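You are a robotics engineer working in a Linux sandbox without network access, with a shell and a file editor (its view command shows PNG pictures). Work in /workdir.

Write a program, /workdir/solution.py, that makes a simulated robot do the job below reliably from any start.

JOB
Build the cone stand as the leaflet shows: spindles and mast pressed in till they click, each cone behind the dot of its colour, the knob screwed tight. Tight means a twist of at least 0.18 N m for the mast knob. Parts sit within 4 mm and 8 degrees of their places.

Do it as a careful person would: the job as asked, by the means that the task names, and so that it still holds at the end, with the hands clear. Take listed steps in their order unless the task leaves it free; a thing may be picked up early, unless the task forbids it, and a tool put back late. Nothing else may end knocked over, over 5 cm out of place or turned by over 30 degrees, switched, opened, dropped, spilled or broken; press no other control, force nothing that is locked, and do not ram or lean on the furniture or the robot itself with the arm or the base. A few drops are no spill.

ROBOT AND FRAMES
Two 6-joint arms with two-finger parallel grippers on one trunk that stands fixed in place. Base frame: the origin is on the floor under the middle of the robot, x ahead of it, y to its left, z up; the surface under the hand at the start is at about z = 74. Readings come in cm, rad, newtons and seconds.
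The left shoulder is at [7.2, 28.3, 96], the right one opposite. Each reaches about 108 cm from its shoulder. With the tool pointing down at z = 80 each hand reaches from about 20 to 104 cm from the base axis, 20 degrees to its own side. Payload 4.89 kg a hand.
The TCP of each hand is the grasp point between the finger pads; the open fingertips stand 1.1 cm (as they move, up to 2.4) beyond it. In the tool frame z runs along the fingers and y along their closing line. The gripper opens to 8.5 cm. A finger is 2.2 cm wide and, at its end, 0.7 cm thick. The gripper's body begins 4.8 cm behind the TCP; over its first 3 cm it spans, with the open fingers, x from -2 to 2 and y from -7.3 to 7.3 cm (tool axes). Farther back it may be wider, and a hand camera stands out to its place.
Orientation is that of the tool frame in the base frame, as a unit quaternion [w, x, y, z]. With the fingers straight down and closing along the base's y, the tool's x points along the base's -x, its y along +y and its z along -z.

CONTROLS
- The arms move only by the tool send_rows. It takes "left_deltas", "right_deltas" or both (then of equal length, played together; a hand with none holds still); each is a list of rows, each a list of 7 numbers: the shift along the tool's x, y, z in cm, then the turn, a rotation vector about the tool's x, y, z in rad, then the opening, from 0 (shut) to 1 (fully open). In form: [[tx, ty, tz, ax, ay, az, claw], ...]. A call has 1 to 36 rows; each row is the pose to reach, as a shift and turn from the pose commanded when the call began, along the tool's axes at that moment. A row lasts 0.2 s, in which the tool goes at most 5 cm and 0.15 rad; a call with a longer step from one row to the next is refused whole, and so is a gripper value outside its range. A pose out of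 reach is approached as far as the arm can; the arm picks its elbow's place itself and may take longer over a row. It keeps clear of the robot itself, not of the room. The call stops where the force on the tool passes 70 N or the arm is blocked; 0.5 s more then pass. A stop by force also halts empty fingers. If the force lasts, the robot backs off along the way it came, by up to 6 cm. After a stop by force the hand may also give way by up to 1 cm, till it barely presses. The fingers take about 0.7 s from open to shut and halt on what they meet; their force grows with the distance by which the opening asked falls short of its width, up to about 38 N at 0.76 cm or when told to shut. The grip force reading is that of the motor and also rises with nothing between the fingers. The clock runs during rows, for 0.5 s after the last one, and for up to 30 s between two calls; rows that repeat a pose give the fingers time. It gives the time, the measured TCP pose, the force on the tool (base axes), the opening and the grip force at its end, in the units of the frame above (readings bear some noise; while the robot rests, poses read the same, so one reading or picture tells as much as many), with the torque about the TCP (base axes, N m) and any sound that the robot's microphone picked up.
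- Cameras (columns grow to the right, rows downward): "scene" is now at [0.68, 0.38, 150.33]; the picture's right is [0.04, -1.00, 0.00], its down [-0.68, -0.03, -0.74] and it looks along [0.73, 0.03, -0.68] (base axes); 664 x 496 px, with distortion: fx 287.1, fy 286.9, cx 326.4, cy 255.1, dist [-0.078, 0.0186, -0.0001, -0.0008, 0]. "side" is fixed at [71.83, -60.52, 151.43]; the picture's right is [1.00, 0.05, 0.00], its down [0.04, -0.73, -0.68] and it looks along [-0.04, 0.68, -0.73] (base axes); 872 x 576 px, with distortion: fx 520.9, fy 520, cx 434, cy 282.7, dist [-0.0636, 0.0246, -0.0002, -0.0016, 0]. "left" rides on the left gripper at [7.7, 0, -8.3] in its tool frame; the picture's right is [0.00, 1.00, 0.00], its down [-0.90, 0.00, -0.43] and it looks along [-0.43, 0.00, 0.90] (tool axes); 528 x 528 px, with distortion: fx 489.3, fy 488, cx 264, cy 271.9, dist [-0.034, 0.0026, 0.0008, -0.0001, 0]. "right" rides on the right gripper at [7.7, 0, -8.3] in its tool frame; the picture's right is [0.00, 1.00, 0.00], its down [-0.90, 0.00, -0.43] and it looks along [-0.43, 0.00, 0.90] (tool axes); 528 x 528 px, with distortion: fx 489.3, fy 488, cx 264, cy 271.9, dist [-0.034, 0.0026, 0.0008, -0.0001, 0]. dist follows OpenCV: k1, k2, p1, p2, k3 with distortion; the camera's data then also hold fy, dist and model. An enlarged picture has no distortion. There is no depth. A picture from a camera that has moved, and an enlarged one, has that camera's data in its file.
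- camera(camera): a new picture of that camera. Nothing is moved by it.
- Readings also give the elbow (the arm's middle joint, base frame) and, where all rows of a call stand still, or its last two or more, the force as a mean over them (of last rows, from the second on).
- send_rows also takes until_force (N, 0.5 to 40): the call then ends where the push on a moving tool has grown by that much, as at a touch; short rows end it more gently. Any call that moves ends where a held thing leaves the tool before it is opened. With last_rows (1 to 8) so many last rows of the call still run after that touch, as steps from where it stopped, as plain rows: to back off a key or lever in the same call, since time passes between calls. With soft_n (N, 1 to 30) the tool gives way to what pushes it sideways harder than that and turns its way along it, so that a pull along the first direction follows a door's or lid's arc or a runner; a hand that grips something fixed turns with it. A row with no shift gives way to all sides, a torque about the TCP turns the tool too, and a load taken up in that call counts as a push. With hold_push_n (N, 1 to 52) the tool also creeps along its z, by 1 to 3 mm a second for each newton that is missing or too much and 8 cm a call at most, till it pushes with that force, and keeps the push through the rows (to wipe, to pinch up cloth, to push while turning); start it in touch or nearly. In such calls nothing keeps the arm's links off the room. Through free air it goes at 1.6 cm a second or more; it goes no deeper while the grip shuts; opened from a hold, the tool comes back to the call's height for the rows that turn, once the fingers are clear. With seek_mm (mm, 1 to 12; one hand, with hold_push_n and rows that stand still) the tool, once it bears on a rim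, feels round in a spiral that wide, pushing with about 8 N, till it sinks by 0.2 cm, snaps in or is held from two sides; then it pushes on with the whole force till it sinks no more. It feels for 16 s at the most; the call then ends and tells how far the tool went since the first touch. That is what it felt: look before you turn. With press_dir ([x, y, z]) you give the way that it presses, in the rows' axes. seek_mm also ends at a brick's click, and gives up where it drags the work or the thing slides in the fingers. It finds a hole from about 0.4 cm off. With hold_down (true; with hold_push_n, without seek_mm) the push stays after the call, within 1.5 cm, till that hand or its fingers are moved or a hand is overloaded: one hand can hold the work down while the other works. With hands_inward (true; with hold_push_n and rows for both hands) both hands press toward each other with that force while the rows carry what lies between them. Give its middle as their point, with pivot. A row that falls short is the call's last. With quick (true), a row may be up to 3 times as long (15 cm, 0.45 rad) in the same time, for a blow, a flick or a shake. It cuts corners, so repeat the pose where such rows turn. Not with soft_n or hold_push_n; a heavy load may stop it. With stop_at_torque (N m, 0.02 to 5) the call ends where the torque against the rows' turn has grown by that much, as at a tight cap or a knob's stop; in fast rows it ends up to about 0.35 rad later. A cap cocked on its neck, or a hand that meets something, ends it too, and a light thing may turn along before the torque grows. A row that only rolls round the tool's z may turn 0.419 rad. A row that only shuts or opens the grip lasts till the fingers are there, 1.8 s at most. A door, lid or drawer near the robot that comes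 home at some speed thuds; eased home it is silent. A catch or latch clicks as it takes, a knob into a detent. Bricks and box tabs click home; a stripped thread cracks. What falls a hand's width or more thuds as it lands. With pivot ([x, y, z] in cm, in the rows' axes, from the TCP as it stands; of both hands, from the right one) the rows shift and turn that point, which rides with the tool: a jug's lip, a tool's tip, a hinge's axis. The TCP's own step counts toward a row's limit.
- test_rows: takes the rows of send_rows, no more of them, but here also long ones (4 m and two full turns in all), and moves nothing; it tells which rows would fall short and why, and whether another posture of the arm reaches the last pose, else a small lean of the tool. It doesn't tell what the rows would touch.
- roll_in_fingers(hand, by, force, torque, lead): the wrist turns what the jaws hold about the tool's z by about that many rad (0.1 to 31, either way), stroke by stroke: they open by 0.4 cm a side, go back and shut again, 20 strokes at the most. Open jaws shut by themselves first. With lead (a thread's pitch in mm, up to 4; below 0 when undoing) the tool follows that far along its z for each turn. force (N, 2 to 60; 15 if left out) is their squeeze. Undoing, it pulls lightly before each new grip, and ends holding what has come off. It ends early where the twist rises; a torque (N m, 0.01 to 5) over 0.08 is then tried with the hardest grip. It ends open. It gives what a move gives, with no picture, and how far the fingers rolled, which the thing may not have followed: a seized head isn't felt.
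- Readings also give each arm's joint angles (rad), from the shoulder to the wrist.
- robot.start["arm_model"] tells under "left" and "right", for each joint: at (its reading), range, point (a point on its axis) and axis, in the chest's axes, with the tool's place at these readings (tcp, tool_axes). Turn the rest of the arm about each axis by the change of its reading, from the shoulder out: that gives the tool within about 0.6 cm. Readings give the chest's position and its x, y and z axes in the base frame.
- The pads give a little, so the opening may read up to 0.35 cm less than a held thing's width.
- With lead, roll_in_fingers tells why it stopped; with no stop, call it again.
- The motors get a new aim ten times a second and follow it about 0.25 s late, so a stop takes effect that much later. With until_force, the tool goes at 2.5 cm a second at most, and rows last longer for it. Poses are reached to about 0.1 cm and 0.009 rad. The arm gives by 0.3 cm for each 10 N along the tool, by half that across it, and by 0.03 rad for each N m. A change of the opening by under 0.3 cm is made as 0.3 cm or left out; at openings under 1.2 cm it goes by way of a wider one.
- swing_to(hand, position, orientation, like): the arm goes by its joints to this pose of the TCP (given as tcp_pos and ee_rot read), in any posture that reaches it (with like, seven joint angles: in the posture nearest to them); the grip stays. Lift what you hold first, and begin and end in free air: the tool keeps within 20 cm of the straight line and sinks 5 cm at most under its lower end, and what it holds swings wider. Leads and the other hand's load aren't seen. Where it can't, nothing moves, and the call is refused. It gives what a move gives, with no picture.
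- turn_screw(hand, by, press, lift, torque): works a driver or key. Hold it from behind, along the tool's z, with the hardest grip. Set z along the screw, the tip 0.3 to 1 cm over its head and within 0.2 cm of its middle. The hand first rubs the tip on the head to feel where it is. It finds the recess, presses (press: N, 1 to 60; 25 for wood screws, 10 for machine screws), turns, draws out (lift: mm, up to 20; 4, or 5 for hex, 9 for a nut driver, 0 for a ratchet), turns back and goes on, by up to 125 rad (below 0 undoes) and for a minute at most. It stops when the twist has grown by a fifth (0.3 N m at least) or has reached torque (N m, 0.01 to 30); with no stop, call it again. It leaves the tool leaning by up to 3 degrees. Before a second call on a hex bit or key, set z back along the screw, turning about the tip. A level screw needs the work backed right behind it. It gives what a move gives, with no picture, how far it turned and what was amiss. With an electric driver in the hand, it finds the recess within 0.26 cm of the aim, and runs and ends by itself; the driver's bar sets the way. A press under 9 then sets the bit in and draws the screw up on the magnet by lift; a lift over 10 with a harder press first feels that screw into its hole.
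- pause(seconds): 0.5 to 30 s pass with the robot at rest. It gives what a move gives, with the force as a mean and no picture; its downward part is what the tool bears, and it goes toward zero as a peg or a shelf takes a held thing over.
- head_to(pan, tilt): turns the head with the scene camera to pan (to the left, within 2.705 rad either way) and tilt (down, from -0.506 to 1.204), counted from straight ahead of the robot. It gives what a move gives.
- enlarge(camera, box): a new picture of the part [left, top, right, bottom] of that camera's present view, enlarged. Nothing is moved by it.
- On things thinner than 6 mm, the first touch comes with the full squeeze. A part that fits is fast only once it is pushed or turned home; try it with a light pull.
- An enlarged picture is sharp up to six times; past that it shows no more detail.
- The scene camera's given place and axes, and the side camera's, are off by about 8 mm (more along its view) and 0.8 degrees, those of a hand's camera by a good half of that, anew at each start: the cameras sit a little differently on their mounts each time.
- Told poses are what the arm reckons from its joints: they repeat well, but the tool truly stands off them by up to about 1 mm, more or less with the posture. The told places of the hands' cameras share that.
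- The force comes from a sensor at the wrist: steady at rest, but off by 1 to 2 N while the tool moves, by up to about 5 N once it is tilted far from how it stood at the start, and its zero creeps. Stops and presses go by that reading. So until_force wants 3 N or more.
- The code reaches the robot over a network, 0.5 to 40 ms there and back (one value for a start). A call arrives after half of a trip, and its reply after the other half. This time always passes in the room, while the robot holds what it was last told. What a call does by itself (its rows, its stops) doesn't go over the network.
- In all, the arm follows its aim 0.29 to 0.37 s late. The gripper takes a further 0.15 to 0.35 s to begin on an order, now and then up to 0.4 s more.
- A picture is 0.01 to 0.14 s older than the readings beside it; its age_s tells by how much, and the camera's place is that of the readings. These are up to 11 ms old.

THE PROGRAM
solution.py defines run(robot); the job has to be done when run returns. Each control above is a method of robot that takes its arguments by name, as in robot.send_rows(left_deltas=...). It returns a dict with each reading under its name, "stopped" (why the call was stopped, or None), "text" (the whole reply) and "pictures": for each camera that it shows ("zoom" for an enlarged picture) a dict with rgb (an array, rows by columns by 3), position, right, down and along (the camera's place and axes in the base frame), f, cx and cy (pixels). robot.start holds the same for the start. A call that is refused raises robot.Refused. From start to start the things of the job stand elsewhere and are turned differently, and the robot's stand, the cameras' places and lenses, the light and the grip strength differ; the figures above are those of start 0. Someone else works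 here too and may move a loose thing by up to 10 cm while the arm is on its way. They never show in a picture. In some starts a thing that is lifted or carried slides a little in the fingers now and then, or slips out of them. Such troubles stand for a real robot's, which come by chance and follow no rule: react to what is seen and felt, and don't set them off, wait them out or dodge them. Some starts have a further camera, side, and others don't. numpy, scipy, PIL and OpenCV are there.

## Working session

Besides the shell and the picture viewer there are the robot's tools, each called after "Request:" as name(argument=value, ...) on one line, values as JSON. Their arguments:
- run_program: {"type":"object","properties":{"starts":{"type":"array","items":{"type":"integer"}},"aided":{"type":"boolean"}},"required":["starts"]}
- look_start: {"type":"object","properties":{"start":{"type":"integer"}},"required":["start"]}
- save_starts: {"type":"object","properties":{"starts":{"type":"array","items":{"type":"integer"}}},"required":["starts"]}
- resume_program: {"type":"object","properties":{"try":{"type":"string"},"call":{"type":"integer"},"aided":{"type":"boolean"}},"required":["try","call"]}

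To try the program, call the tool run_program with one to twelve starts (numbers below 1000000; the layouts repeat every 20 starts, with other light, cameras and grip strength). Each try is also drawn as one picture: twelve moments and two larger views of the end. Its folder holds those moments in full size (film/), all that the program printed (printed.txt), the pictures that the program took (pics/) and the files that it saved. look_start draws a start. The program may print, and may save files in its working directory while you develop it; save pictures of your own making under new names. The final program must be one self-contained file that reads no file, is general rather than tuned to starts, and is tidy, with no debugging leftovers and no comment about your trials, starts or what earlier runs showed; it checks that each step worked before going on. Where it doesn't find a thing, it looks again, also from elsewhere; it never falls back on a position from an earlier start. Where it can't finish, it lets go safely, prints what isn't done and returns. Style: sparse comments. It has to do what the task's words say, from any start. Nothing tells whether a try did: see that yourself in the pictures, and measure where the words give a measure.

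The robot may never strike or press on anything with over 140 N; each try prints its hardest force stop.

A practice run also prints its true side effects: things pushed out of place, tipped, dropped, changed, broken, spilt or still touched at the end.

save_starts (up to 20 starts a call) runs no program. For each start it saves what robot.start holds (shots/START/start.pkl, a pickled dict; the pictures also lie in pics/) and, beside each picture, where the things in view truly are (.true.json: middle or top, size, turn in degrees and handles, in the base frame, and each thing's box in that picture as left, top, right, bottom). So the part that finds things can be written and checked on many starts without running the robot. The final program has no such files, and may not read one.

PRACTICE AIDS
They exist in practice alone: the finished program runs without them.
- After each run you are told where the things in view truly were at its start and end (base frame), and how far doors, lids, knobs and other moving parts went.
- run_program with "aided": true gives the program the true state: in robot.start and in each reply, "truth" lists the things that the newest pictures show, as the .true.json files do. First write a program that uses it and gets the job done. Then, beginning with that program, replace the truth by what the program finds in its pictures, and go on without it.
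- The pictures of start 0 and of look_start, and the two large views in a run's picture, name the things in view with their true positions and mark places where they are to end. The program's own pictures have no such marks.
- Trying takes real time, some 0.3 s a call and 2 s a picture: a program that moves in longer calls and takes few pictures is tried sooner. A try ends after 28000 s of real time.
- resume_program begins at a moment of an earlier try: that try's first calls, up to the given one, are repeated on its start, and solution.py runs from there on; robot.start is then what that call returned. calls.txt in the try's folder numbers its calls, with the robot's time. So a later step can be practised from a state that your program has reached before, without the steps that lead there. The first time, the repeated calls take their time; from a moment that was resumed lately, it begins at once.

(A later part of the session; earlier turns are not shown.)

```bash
            self.find(part.kind, [self.overview(x, y)], np.array([x + 15., y, 0]), 32)
        if part.pose is None:
            raise GiveUp(f'the {part.kind.name} was not found')

    def refind_base(self, hand):
        others = [(hand.load.shape, hand.pose @ hand.hold)] if hand.load else []
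        views = self.look_from_two_sides(self.base.p, hand)
        if not self.find_base(views, self.base.p, 16, others):
            raise Trouble('the base was not found')

    # Moving parts

    def travel(self, hand, goal):
        """Goes to goal over the top of all that is in the way."""
        self.clear_for(hand)
        relief, jaws, start = self.relief(), fingers(hand.opening, hand.opening), hand.pose

        def body(pose):
            load = (pose @ hand.hold).place(hand.load.shape.skin) if hand.load else np.zeros((0, 3))
            return np.vstack([hand.body(pose, jaws), load])

        z = self.table.z + 11.5 + max(pose.p[2] - body(pose)[:, 2].min() for pose in (start, goal))
        while True:
            up, over = (hand.within_reach(pose.at_height(max(z, pose.p[2]))) for pose in (start, goal))
            if z > self.high + 4 or max(relief.depth(body(pose))[2] for pose in [up, *hand.path(up, over)]) < -1.2:
                break
            z += 1.5
        self.rise(hand, up.p[2])
        hand.go(over)
        if over.p[2] > goal.p[2] + 0.2:
            hand.go(goal)

    def coaxial(self, goal):
        return [part for part in self.parts if part.seat is not None and norm((part.pose.p - goal.p) * FLAT) < 1]

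    def plan(self, part, goals, tilts, screwing=False):
        """The hand, the grip and the part's turn that suit both ends of the way best, or None."""
        kind, options = part.kind, []
        here, there = self.relief([part], part.span[0]), self.relief([part, *self.coaxial(goals[0])])
        for hand, tilt, twist in itertools.product(self.hands, tilts, kind.twists):
            grip, takes = grip_pose(kind, twist, tilt), []
            for turned in kind.alike:
                tool = part.pose @ turned @ grip
                tried = sum(norm(tool.p - bad.p) < 1.5 and abs(tool.R[:, 1] @ bad.R[:, 1]) > 0.85
                            for bad in part.failed_grips)
                takes.append(rate(hand, tool, kind, here)[0] + 6 * tried)
            if min(takes) < np.inf:
                cost = min(takes) + best_release(hand, grip, kind, goals, there, screwing)[0]
                options.append((cost, hand, grip, kind.alike[int(np.argmin(takes))]))
        best = min(options, key=lambda option: option[0], default=[np.inf])
        return best[1:] if best[0] < np.inf else None

    def take(self, part, hand, grip, turned):
        kind = part.kind
        part.pose = part.pose @ turned

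        def above(height):
            tool = part.pose @ grip
            tips = tool.place(fingers(kind.width, kind.opening).skin)[:, 2].min()
            return hand.within_reach(tool.raised(height - tips))

        hand.opening = kind.opening
        self.travel(hand, above(max(part.span[1] + 5, self.table.z + 11.5)))
        views = [hand.look()]
        self.examine(part, views)
        hand.go(above(views[0].tool.p[2] - fingertip(kind.width)).at_height(hand.pose.p[2]))
        hand.lower(above(part.span[1] + 0.8).p[2], force=7, gently=0)
        views.append(hand.look())
        self.examine(part, views)

        tool = part.pose @ grip
        cost, lift = rate(hand, tool, kind, self.relief([part], part.span[0]))
        part.failed_grips.append(tool)
        if cost == np.inf:
            raise Trouble(f'there is no room to grip the {kind.name}')
        hand.settle(tool.at_height(hand.pose.p[2]))
        if hand.lower(tool.p[2] + lift) > 0.3:
            raise Trouble(f'the fingers met something beside the {kind.name}')
        hand.set_opening(kind.squeeze)
        if abs(hand.width - kind.width) > 0.45:
            raise Trouble(f'the {kind.name} is not between the fingers')
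        part.failed_grips.clear()

        # The flat fingers centre the part and square it to their faces.
        seen, point = hand.pose.inverse() @ part.pose, kind.grip[0] * UP
        R = pitch(rotvec(seen.R @ grip.R)[1]) @ grip.R.T
        hand.load, hand.hold = part, Pose(seen.place(point) * [1, 0, 1] - R @ point, R)
        part.lose(part.middle)

    def check_hold(self, hand, view):
        """Makes sure that the part is still held, and follows it where it has slid in the fingers."""
        kind, held, axes = hand.load.kind, view.tool @ hand.hold, view.tool.R
        pivot = held.place(kind.grip[0] * UP)
        best = fit(kind.shape, held, [view], [0.03, 0.04, 0.03, 0.003, 0.003, 0.005], frame=axes, pivot=pivot)
        slid = max((fit(kind.shape, held.shifted(axes @ shift), [view], [0.3, 0.05, 0.3, 0.005, 0.1, 0.01], frame=axes,
                        pivot=pivot + axes @ shift, widths=(10, 5, 2, 0.8))
                    for shift in itertools.product((-0.4, 0, 0.4), [0], (-0.4, 0, 0.5, 1))), key=lambda s: s.match)
        best = slid if slid.match > best.match + 0.12 else best
        if abs(hand.width - kind.width) > 0.5 or (kind is PAD and tint(kind.shape, best.pose, view) < 0.5):
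            raise Trouble(f'the {kind.name} is no longer held')
        if best.match > 0.25:
            hand.hold = view.tool.inverse() @ best.pose

    def carry(self, hand, goals, hover, screwing=False):
        """Brings the held part above the best of the goals, looks, and gives that goal's number and the view."""
        relief = self.relief(self.coaxial(goals[0]))
        cost, best = best_release(hand, hand.hold.inverse(), hand.load.kind, goals, relief, screwing)
        if cost == np.inf:
            raise Trouble(f'the {hand.load.kind.name} cannot be put in as it is held')
        self.travel(hand, (goals[best] @ hand.hold.inverse()).raised(hover))
        view = hand.look()
        self.check_hold(hand, view)
        return best, view

    def let_go(self, hand):
        part = hand.load
        part.pose, hand.load = hand.pose @ hand.hold, None
        hand.set_opening(part.kind.opening)
        self.rise(hand, max(hand.pose.p[2] + 3, part.span[1] + 5.5))

    def free_spots(self):
        """Bare places on the mat, those in front of the base first."""
        crowded = cv2.dilate(np.uint8(self.relief().layers[..., -1] > self.table.z + 0.1), disc(4))
        spots = self.table.points[::16, ::16][crowded[::16, ::16] == 0]
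        return spots[np.argsort(norm(spots - self.base.p + [22, 0, 0]))][:8]

    def set_down(self, hand, goals):
        goal = goals[self.carry(hand, goals, 3)[0]]
        tool = goal @ hand.hold.inverse()
        hand.go(tool.raised(2))
        hand.lower(tool.p[2] - 0.3, force=4, gently=0.9)
        self.let_go(hand)

    def move_aside(self, part):
        """Stands the part on the bare mat, or lays it there if it is upside down."""
        rest = Pose()
        if part.pose.axis[2] < -0.5:
            tilt, height = part.kind.rests[0]
            rest = Pose(height * UP, pitch(tilt))
        tilts = TILTS if part.pose.axis[2] > 0.8 else STEEP_TILTS
        for spot in self.free_spots():
            goals = [Pose(spot) @ turned @ rest @ side for turned in turns(12)
                     for side in turns(1 if rest.p[2] == 0 else 2)]
            if plan := self.plan(part, goals, tilts):
                self.take(part, *plan)
                return self.set_down(plan[0], goals)
        raise GiveUp(f'the {part.kind.name} cannot be gripped where it lies')

    # Putting together

    def insert(self, hand, goal):
        """Lowers the held part onto its seat, feeling for the way in where it catches."""
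        kind, tool = hand.load.kind, goal @ hand.hold.inverse()
        z, left = tool.p[2], 0.7 if kind.clicks else 0.4
        hand.sounds.clear()
        hand.settle(tool.raised(kind.entry + 0.6), hand.hold.p)
        if kind is KNOB:
            hand.lower(z + 0.3, force=4, gently=2)
            return
        if hand.lower(z + kind.entry - 0.6, gently=2) < 0.3:
            hand.lower(z - 0.1)
        for _ in range(3):
            if hand.pose.p[2] - z < left or kind is PAD or 'snap' in hand.sounds:
                return
            hand.press(8, rows=2, seek_mm=5)
            hand.lower(hand.pose.p[2] - max(hand.pose.p[2] - z + 0.1, 0))
        if hand.pose.p[2] - z > kind.entry - 0.5:
            raise Trouble(f'the {kind.name} does not go in')

    def click(self, hand):
        for force in 15, 21:
            if 'snap' not in hand.sounds:
                hand.press(force)
        return 'snap' in hand.sounds

    def push_home(self, hand, part):
        """Presses a part that has not gone all the way: on its top, or round the spindle that it hangs on."""
        kind = part.kind
        hand.set_opening({PAD: 2.2, HOLDER: 1.6, GUIDE: 1.6}.get(kind, 0.))
        tool = hand.pose
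        tool = tool.shifted(part.pose.place(kind.shape.bounds[1][2] * UP) - tool.place(fingertip(hand.width) * UP))
        hand.settle(tool.at_height(hand.pose.p[2]))
        hand.lower(tool.p[2] - 0.1, force=8, gently=1)
        if kind.clicks:
            hand.press(30)
        self.rise(hand, part.span[1] + 9)
        hand.set_opening(kind.opening)

    def screw(self, hand):
        """Runs the knob down stroke by stroke, then tightens it in small steps while measuring the twist.

        The hand presses throughout, since the twist would otherwise spring the mast from its catch."""
        part, step = hand.load, 0.41
        axis = hand.hold.place(KNOB.grip[0] * UP) * FLAT
        centre = hand.pose.place(axis)
        hand.press(4, rows=3)
        tips = hand.pose.p[2] + (hand.pose @ hand.hold).p[2] * 0
        count = max(int((hand.roll(hand.pose) + ROLL_LIMIT) / 0.14), 1)
        angles = np.arange(1, min(count, 36) + 1) * 0.14
        hand.send([np.r_[axis - spin(a) @ axis, 0, 0, a] for a in angles], hold_push_n=4)
        turned, twist = angles[-1], 0
        part.pose, hand.load = self.base @ part.goal, None

        while twist < TIGHT:
            if turned > 9 * 2 * np.pi:
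                raise Trouble('the knob does not tighten')
            hand.set_opening(KNOB.width + 1.2)
            height = tips - 0.1 * min(turned / (2 * np.pi), 6) + 0.1
            back = ROLL_LIMIT - hand.roll(hand.pose)
            hand.send([(0, 0, -0.3, 0, 0, 0)])
            hand.send([(0, 0, 0, 0, 0, -a) for a in np.linspace(0, back, int(back / step) + 2)[1:]] + [(0, 0, 0, 0, 0, -back)])
            upright = turn(swing(hand.pose.axis, -UP)) @ hand.pose.R
            hand.settle(Pose(centre, upright).at_height(height))
            hand.set_opening(0.)
            if abs(hand.width - KNOB.width) > 0.3:
                raise Trouble('the knob is not on the mast')
            room = hand.roll(hand.pose) + ROLL_LIMIT
            run = min(room, 5.3 * 2 * np.pi - turned)
            if run > 0.3:
                hand.send([(0, 0, 0, 0, 0, a) for a in np.linspace(0, run, int(run / step) + 2)[1:]], hold_push_n=4)
                turned += run
                continue
            hand.press(3.5, rows=3, hold_down=True)
            zero, twist = hand.read('torque')[2], 0
            while twist < TIGHT and room > 0.25:
                angle = 0.22 if twist < 0.05 else 0.06
                hand.send([(0, 0, 0, 0, 0, angle)] * 3, hold_push_n=3.5, hold_down=True)
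                turned, room, twist = turned + angle, room - angle, hand.read('torque')[2] - zero
        hand.set_opening(KNOB.opening)
        self.rise(hand, hand.pose.p[2] + 6)

    def sits(self, hand, part):
        view = hand.look()
        goal = self.track_base(hand, view) @ part.goal
        part.pose = self.base @ part.goal
        sighting = fit(part.shape, goal, [view], self.slack(part.kind, goal, 0.1, 0.25), self.bodies(but=[part]))
        off = sighting.pose.place(part.shape.middle) - goal.place(part.shape.middle)
        return sighting.match > 0.3 and norm(off * FLAT) < 0.35 and abs(off[2]) < 0.35

    def put_in(self, part, seat):
        kind, screwing = part.kind, part.kind is KNOB
        seats = [seat @ turned for turned in kind.alike]
        upright = part.pose.axis[2] > 0.8
        tilts = TILTS if upright else STEEP_TILTS if kind.clicks else ()
        plan = self.plan(part, [self.base @ s for s in seats], tilts, screwing)
        if plan is None:
            return self.move_aside(part)
        hand = plan[0]
        self.take(part, *plan)
        for _ in range(3):
            best, view = self.carry(hand, [self.base @ s for s in seats], kind.entry + 2, screwing)
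            try:
                base = self.track_base(hand, view)
                break
            except BaseMoved:
                self.refind_base(hand)
        else:
            raise Trouble('the base cannot be measured')
        part.goal = seats[best]
        self.insert(hand, base @ part.goal)
        if screwing:
            self.screw(hand)
        else:
            clicked = not kind.clicks or self.click(hand)
            self.let_go(hand)
            if not clicked or not self.sits(hand, part):
                part.pose = self.base @ part.goal
                self.push_home(hand, part)
                if not self.sits(hand, part) or (kind.clicks and 'snap' not in hand.sounds):
                    part.lose(part.middle)
                    raise Trouble(f'the {kind.name} does not sit in its place')
        part.seat = part.goal
        self.set_base(self.base)

    def recover(self):
        """Gets both hands empty and clear after a step has gone wrong."""
        for hand in self.hands:
            part = hand.load
            if part is not None and abs(hand.width - part.kind.width) < 0.45:
                spots = self.free_spots()
                goals = [Pose(spot) @ turned for spot in spots[:2] for turned in turns(12)]
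                try:
                    self.set_down(hand, goals)
                except Trouble:
                    pass
            if hand.load is not None:
                hand.load.lose((hand.pose @ hand.hold).p)
                hand.load = None
            hand.set_opening(max(hand.opening, min(hand.width + 1.5, FULL_OPENING)))
            self.rise(hand, min(hand.pose.p[2] + 10, self.high))

    def step(self, kind, seat):
        for _ in range(8):
            loose = [part for part in self.parts if part.kind is kind and part.seat is None]
            try:
                known = [part for part in loose if part.pose is not None]
                if not known:
                    self.hunt(loose[0])
                    continue
                part = min(known, key=lambda part: norm(part.middle - self.base.place(seat.p)))
                self.put_in(part, seat)
                if part.seat is not None:
                    return
            except GiveUp:
                raise
            except Trouble:
                self.recover()
        raise GiveUp(f'the {kind.name} would not go into its place')

    def dot_colours(self, views):
        dots = self.base.place(BASE_MARKS[3:6])
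        votes = {colour: sum(sample(view.mask(colour), view.project(dots)) for view in views) for colour in CONE_COLOURS}
        return max(itertools.permutations(CONE_COLOURS), key=lambda order: sum(votes[c][k] for k, c in enumerate(order)))

    def build(self, steps):
        colours = self.dot_colours(self.survey())
        cones = [CONES[colour] for colour in colours]
        for kinds, z in ([SPINDLE] * 3, 0.4), ([PAD] * 3, PLATE), ([HOLDER] * 3, PLATE + 0.6), (cones, PLATE + 0.6):
            steps += [(kind, Pose((*hole, z))) for kind, hole in zip(kinds, HOLES)]
        steps += [(kind, Pose((*SOCKET, PLATE + z))) for kind, z in ((MAST, 0), (GUIDE, SHOULDER), (KNOB, SHOULDER + 2.2))]
        for kind, seat in steps:
            self.step(kind, seat)


def run(robot):
    builder = Builder(robot)
    try:
        builder.build([])
    except Trouble as trouble:
        left = ', '.join(part.kind.name for part in builder.parts if part.seat is None)
        print(f'Not finished: {trouble}. Not in place: {left}.')
        builder.recover()
    for hand in builder.hands:
        builder.park(hand)
EOF
python3 - <<'EOF'
p='src/a_geometry.py'; s=open(p).read()
s=s.replace('''class Trouble(Exception):
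    pass
''','''class Trouble(Exception):
    """A step went wrong and may be tried again."""


class BaseMoved(Trouble):
    pass


class GiveUp(Trouble):
    pass
''')
open(p,'w').write(s)
p='src/b_shapes.py'; s=open(p).read()
s=s.replace('''        self.failed_grips = []
''','''        self.failed_grips = []
        self.hint = np.array([70., 0, 0])

    def lose(self, near):
        self.pose, self.last_seen, self.hint = None, near, near
''')
open(p,'w').write(s)
p='src/e_table.py'; s=open(p).read()
s=s.replace('''    def heights(self''','''    def can_bear(self, shape, pose):
        skin = pose.place(shape.skin)
        foot = skin[skin[:, 2].argmin()]
        return -0.6 < foot[2] - self.z < 3.2 and self.leaflet[cells(pose.place(shape.middle))] < 4

    def heights(self''')
open(p,'w').write(s)
EOF
cat > devtail.py <<'EOF'


# ---- development wrapper
import pickle, time, sys, traceback
np.set_printoptions(precision=2, suppress=True, linewidth=250)
LOG = open('log.txt', 'w') if 'QUIET' not in globals() else sys.stdout
REC, NOW = [], [0, 0]
def log(*a): print('%3d %5.1f' % (len(REC), NOW[0]), *a, file=LOG, flush=True)
def pp(p): return 'None' if p is None else '%s ax%s yaw%.0f' % (p.p, p.axis, np.degrees(np.arctan2(p.R[1, 0], p.R[0, 0])))
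class Spy:
    def __init__(s, robot): s.r, s.start, s.Refused = robot, robot.start, robot.Refused
    def camera(s, **k):
        r = s.r.camera(**k); q = dict(r); q['pictures'] = {c: {a: b for a, b in p.items() if a != 'rgb'} for c, p in r['pictures'].items()}
        REC.append(('camera', k, q)); log('  cam', k['camera'], sum(e[0] == 'camera' for e in REC) - 1); return r
    def __getattr__(s, name):
        def call(**k):
            r = getattr(s.r, name)(**k); REC.append((name, k, {a: b for a, b in r.items() if a != 'pictures'})); NOW[0] = r.get('t', NOW[0])
            side = 'left' if 'left_deltas' in k or k.get('hand') == 'left' else 'right'
            extra = [l for l in r['text'].split('\n') if l and not l.startswith(('t:', 'left_', 'right_', 'chest', 'head', 'left joints', 'right joints'))]
            rows = k.get(side + '_deltas', [[]])
            log('  mv', side[0], len(rows), np.array(rows[-1]), *['%s=%s' % (a, b) for a, b in k.items() if 'deltas' not in a and a != 'press_dir'], '->', np.array(r[side + '_tcp_pos']), 'F', np.array(r[side + '_wrist_force']), 'Tz', r[side + '_torque'][2], 'w', r[side + '_gripper_width'], *[e[:170] for e in extra])
            return r
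        return call
def _wrap(cls, name, show=None):
    f = getattr(cls, name)
    def g(self, *a, **k):
        t = time.process_time()
        try: r = f(self, *a, **k)
        except Trouble as e:
            if not hasattr(e, 'logged'): e.logged = 1; log('!!', name, type(e).__name__, e); print('%.0f' % NOW[0], name, e)
            raise
        if show: log(name, show(self, r, *a), '(%.1fs)' % (time.process_time() - t))
        return r
    setattr(cls, name, g)
FITS = []
_fit = fit
def fit(shape, guess, views, *a, **k):
    s = _fit(shape, guess, views, *a, **k); FITS.append((shape, guess, views, s)); del FITS[:-40]; return s
def ms(n): return np.array([f[3].match for f in FITS[-n:]])
B = Builder
_wrap(B, 'find', lambda s, r, kind, *a: (kind.name, [pp(p.pose) for p in s.parts if p.kind is kind and p.seat is None]))
_wrap(B, 'find_base', lambda s, r, *a: (r, pp(s.base)))
_wrap(B, 'calibrate', lambda s, r, h: (h.side, len(r), h.mount.p - MOUNT.p, pp(s.base)))
_wrap(B, 'track_base', lambda s, r, *a: '%s m%s' % (pp(r), ms(1)))
_wrap(B, 'examine', lambda s, r, p, v: '%s %s m%s tint%.2f' % (p.kind.name, pp(p.pose), ms(2), tint(p.shape, p.pose, v[0])))
_wrap(B, 'plan', lambda s, r, p, *a: (p.kind.name, r and (r[0].side, pp(p.pose @ r[2] @ r[1]))))
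_wrap(B, 'take', lambda s, r, p, h, *a: 'hold ' + pp(h.hold))
_wrap(B, 'check_hold', lambda s, r, h, v: 'hold %s tight%.2f slid%.2f' % (pp(h.hold), ms(13)[0], ms(12).max()))
_wrap(B, 'sits', lambda s, r, h, p: '%s m%s off%s' % (r, ms(1), FITS[-1][3].pose.place(p.shape.middle) - FITS[-1][1].place(p.shape.middle)))
_wrap(B, 'step', lambda s, r, k, seat: '==== DONE ' + k.name)
for n in 'insert', 'screw', 'carry', 'put_in', 'hunt', 'recover', 'survey', 'push_home', 'move_aside', 'refind_base': _wrap(B, n, lambda *a: 'ok')
_run = run
def run(robot):
    t = time.time()
    try: _run(Spy(robot))
    except BaseException: log(traceback.format_exc()); raise
    finally:
        if 'QUIET' not in globals(): pickle.dump((robot.start, REC), open('rec.pkl', 'wb'))
        log('real %.0f cpu %.0f' % (time.time() - t, time.process_time()))
EOF
cat > mk.py <<'EOF'
import glob,sys
s=''.join(open(f).read() for f in sorted(glob.glob('/workdir/src/*.py')))
if 'final' not in sys.argv: s+=open('/workdir/devtail.py').read()
open('/workdir/solution.py','w').write(s); compile(s,'solution.py','exec'); print(s.count('\n'),'lines')
EOF
sed -i 's/c=\[v for v in V if v.hand is h\]\[0\].tones()/c=[v for v in V if v.hand is h][0].tones/; s/{.base.:BASE,.spindle.:SPINDLE,.pad.:PAD,.holder.:HOLDER,.mast.:MAST,.guide.:GUIDE,.knob.:KNOB}.get(k) or CONES\[next(cones)\]/BASE if k=="base" else ({"spindle":SPINDLE,"pad":PAD,"holder":HOLDER,"mast":MAST,"guide":GUIDE,"knob":KNOB}.get(k) or CONES[next(cones)]).shape/' dev.py
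cat > t_plan.py <<'EOF'
from dev import *
class Rb: pass
for s in map(int,sys.argv[1:]):
    start,H,V=load13(s); T=truths(start['truth']); Rb.start=start; b=Builder(Rb); t=time.time()
    views=[v for v in V if v.tag=='survey']; close=[v for v in V if v.tag=='cal']; c=np.array([70.,0,0])
    ok=b.find_base(views[::-1],c,60); t1=time.time()-t; e=norm(b.base.p-T[0][2].p); b.set_base(T[0][2]); b.table=Table(V,b.base); out=[]
    for kind in KIT:
        t=time.time(); b.find(kind,(views[::-1] if kind in (PAD,SPINDLE,HOLDER) else views)+(close[:1] if kind is MAST else []),c,60,close)
        out.append('%s %s %.0fs'%(kind.name[:6],' '.join('-' if p.pose is None else '%.1f'%min(norm((p.middle-tt['centre'])[:2]) for _,sh,po,tt in T if sh is kind.shape) for p in b.parts if p.kind is kind),time.time()-t))
    print(s,ok,'%.1f %.0fs'%(e,t1),b.dot_colours(close)[0],' | '.join(out))
    for p in b.parts:
        if p.pose is None: p.pose=[po for _,sh,po,tt in T if sh is p.shape][0]
    steps=[]; out=[]; t=time.time()
    for kinds,z in ([SPINDLE]*3,.4),([PAD]*3,PLATE),([HOLDER]*3,2.2),(list(CONES.values()),2.2): steps+=[(k,Pose((*h,z))) for k,h in zip(kinds,HOLES)]
    steps+=[(k,Pose((*SOCKET,PLATE+z))) for k,z in ((MAST,0),(GUIDE,15),(KNOB,17.2))]
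    for kind,seat in steps:
        part=min((p for p in b.parts if p.kind is kind and p.seat is None),key=lambda p:norm(p.middle-b.base.place(seat.p)))
        pl=b.plan(part,[b.base@seat@a for a in kind.alike],TILTS,kind is KNOB) if part.pose.axis[2]>.8 else None
        tag=''
        if pl is None:
            tag='*'
            for spot in b.free_spots():
                if pl:=b.plan(part,[Pose(spot)@a for a in turns(12)],TILTS if part.pose.axis[2]>.8 else STEEP_TILTS): break
        if pl:
            tool=part.pose@pl[2]@pl[1]; cst,lift=rate(pl[0],tool,kind,b.relief([part],part.span[0]))
            out.append('%s%s%s y%.0f t%.2f c%.1f%s'%(kind.name[:2],tag,pl[0].side[0].upper(),np.degrees(np.arctan2(-tool.R[0,1],tool.R[1,1])),angle_between(pl[1].axis,-UP),cst,' l%.1f'%lift if lift else ''))
        else: out.append(kind.name+' NONE')
        part.seat=seat; b.set_base(b.base)
    print('   ',' | '.join(out),'%.0fs'%(time.time()-t),flush=True)
EOF
python3 mk.py; (python3 t_plan.py 0 1 2 3 4 5 > /tmp/a.txt 2>&1 &) ; timeout 550 python3 t_plan.py 8 9 11 13 16 18; sleep 5; cat /tmp/a.txt
```

```text
1367 lines
8 True 0.3 2s red red co 0.1 0s | yellow 0.0 1s | blue c 0.1 0s | mast 91.2 62s | felt p 0.1 0.1 0.1 1s | spindl 0.1 0.1 0.1 30s | cone h 0.1 0.1 0.1 1s | thread 0.1 4s | knob 0.1 0s
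    spL y0 t0.00 c0.6 | spL y0 t0.00 c0.6 | spL y-0 t0.00 c0.7 | feL y-15 t0.00 c0.6 | feL y-30 t0.00 c1.1 | feL y-15 t0.00 c0.8 | coL y-15 t0.00 c0.7 | coL y-30 t0.00 c0.6 | coL y75 t0.00 c0.8 | reR y0 t0.00 c0.6 | yeR y-0 t0.00 c0.7 | blR y-0 t0.00 c0.5 | ma*L y0 t0.80 c4.5 | thR y86 t0.00 c0.8 | knR y-15 t0.00 c0.5 5s
9 True 0.1 2s red red co 0.1 0s | yellow 0.1 1s | blue c 0.1 0s | mast 84.7 47s | felt p 0.0 0.1 0.1 1s | spindl 0.0 0.1 0.1 24s | cone h 0.1 0.1 0.1 20s | thread 0.1 4s | knob 0.1 0s
    spL y-0 t0.00 c0.7 | spL y0 t0.00 c0.7 | spL y-0 t0.00 c0.6 | feL y-30 t0.00 c1.2 | feL y0 t0.00 c0.8 | feL y0 t0.00 c0.6 | coL y0 t0.00 c0.7 | coL y0 t0.00 c0.5 | coL y75 t0.00 c1.1 | reR y15 t0.00 c0.7 | yeR y15 t0.00 c0.8 | blR y15 t0.00 c0.6 | mast NONE | thR y96 t0.00 c0.9 | knR y0 t0.00 c0.6 4s
11 True 0.2 5s red red co 0.1 0s | yellow 0.2 0s | blue c 0.0 0s | mast 43.4 73s | felt p 0.1 0.1 0.1 1s | spindl 0.1 0.1 0.1 1s | cone h 0.1 0.1 38.2 18s | thread 0.1 3s | knob 0.1 0s
    spL y-0 t0.00 c0.7 | spL y-0 t0.00 c0.8 | spL y0 t0.00 c0.9 | feL y0 t0.00 c0.7 | feL y0 t0.00 c1.5 l0.1 | feL y75 t0.00 c1.1 | coL y0 t0.00 c0.8 | cone holder NONE | coL y75 t0.00 c1.3 | reR y15 t0.00 c0.8 | yeR y-0 t0.00 c0.9 | blR y15 t0.00 c0.7 | mast NONE | thR y88 t0.00 c1.0 | knR y0 t0.00 c0.7 4s
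13 True 0.2 1s red red co 0.1 1s | yellow 0.3 0s | blue c 0.1 1s | mast 18.6 78s | felt p 0.1 0.1 0.0 0s | spindl 0.1 0.0 0.0 24s | cone h 0.1 0.1 0.1 1s | thread 0.0 4s | knob 0.0 0s
    spL y15 t0.00 c0.7 | spL y15 t0.00 c0.6 | spL y15 t0.00 c0.8 | feL y-30 t0.00 c1.2 | feL y-0 t0.00 c0.6 | feL y0 t0.00 c0.8 | coL y0 t0.00 c0.7 | coL y90 t0.00 c6.7 | coL y60 t0.00 c0.9 | reR y15 t0.00 c0.7 | yeR y15 t0.00 c0.8 | blR y15 t0.00 c0.7 | mast NONE | thR y93 t0.00 c0.9 | knR y15 t0.00 c0.6 5s
0 True 0.2 2s red red co 0.1 0s | yellow 0.2 1s | blue c 0.1 0s | mast - 96s | felt p 0.1 0.1 0.1 1s | spindl 0.0 0.1 0.0 24s | cone h 0.0 0.0 0.1 1s | thread 0.2 4s | knob 0.1 0s
    spL y15 t0.00 c0.8 | spL y15 t0.00 c0.7 | spL y-0 t0.00 c0.9 | feL y-30 t0.00 c1.2 | feL y0 t0.00 c0.7 | feL y0 t0.00 c0.9 | coL y0 t0.30 c2.6 | coL y-0 t0.00 c0.8 | coL y0 t0.00 c1.0 | reL y-30 t0.15 c1.7 | yeR y-30 t0.00 c1.4 | blR y15 t0.00 c0.7 | maR y2 t0.15 c1.6 | thR y92 t0.15 c1.8 | knL y-30 t0.00 c1.2 4s
1 True 0.1 2s red red co 0.1 0s | yellow 0.2 12s | blue c 0.1 0s | mast 89.8 51s | felt p 0.1 0.1 0.1 1s | spindl 0.1 0.1 0.2 24s | cone h 0.1 0.0 0.1 1s | thread 0.1 4s | knob 0.1 0s
    spL y-0 t0.00 c0.7 | spL y0 t0.00 c0.6 | spL y0 t0.00 c0.7 | feL y0 t0.00 c1.1 | feL y-15 t0.00 c0.6 | feL y-15 t0.00 c0.8 | coR y-0 t0.00 c0.7 | coL y-0 t0.00 c0.7 | coL y45 t0.00 c0.9 | reR y-0 t0.00 c0.7 | yeR y-0 t0.00 c0.8 | blR y0 t0.00 c0.6 | ma*L y-0 t1.25 c3.6 l0.7 | thR y86 t0.00 c0.9 | knR y-0 t0.00 c0.6 5s
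2 True 0.2 2s red red co 0.0 0s | yellow 0.1 0s | blue c 0.1 0s | mast 88.4 77s | felt p 0.1 0.1 0.1 0s | spindl 0.2 0.1 0.1 22s | cone h 0.1 0.2 0.0 1s | thread 0.1 4s | knob 0.1 0s
    spL y-0 t0.00 c0.7 | spL y-0 t0.00 c0.8 | spR y45 t0.00 c1.1 | feL y0 t0.00 c1.2 | feL y-15 t0.00 c0.8 | feR y30 t0.00 c0.8 | coL y-15 t0.00 c0.8 | coL y0 t0.00 c0.7 | coL y-0 t0.15 c1.6 | reR y-0 t0.00 c0.7 | yeR y-0 t0.00 c0.8 | blR y0 t0.00 c0.6 | mast NONE | thR y90 t0.00 c1.0 | knR y-15 t0.00 c0.6 4s
3 True 0.2 1s red red co 0.0 0s | yellow 0.1 1s | blue c 0.1 0s | mast 87.0 45s | felt p 0.1 0.1 0.1 1s | spindl 0.1 0.0 0.0 1s | cone h 0.1 0.1 0.1 1s | thread 0.1 2s | knob 0.1 0s
    spL y0 t0.00 c0.7 | spL y0 t0.00 c0.6 | spL y-0 t0.00 c0.8 | feL y0 t0.00 c1.2 | feL y-15 t0.00 c0.7 | feL y-15 t0.00 c0.9 | coL y0 t0.00 c1.0 | coL y-0 t0.00 c0.7 | coL y0 t0.00 c1.3 | reR y-0 t0.00 c0.7 | yeR y-0 t0.00 c0.8 | blR y0 t0.00 c0.7 | mast NONE | thR y90 t0.00 c1.0 | knR y0 t0.00 c0.6 4s
4 True 0.3 2s red red co 0.1 0s | yellow 0.1 1s | blue c 0.1 0s | mast 83.2 80s | felt p 0.2 0.2 0.1 2s | spindl 0.1 0.1 0.1 22s | cone h 0.2 0.2 0.1 1s | thread 0.0 4s | knob 0.1 0s
    spL y0 t0.00 c0.6 | spL y0 t0.00 c0.7 | spL y0 t0.00 c0.8 | feL y-15 t0.00 c0.7 | feL y-30 t0.00 c1.2 | feL y-15 t0.00 c0.8 | coL y-0 t0.00 c0.7 | coL y0 t0.00 c0.7 | coL y0 t0.00 c2.8 | reR y-0 t0.00 c0.7 | yeR y0 t0.00 c0.8 | blR y-0 t0.00 c0.6 | mast NONE | thR y93 t0.00 c0.9 | knR y-0 t0.00 c0.6 5s
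```

```bash
cd /workdir && ls && wc -l src/*.py devtail.py
```

```text
cal
dev.py
devtail.py
lib0.py
lib1.py
mk.py
mont.py
pics
runs
shots
solution.py
src
start0
t_cal.py
t_calf.py
t_close.py
t_col.py
t_dims.py
t_hand.py
t_map.py
t_plan.py
t_search.py
v
   98 src/a_geometry.py
  223 src/b_shapes.py
  207 src/c_vision.py
  142 src/d_hand.py
  105 src/e_table.py
  533 src/f_builder.py
   59 devtail.py
 1367 total
```

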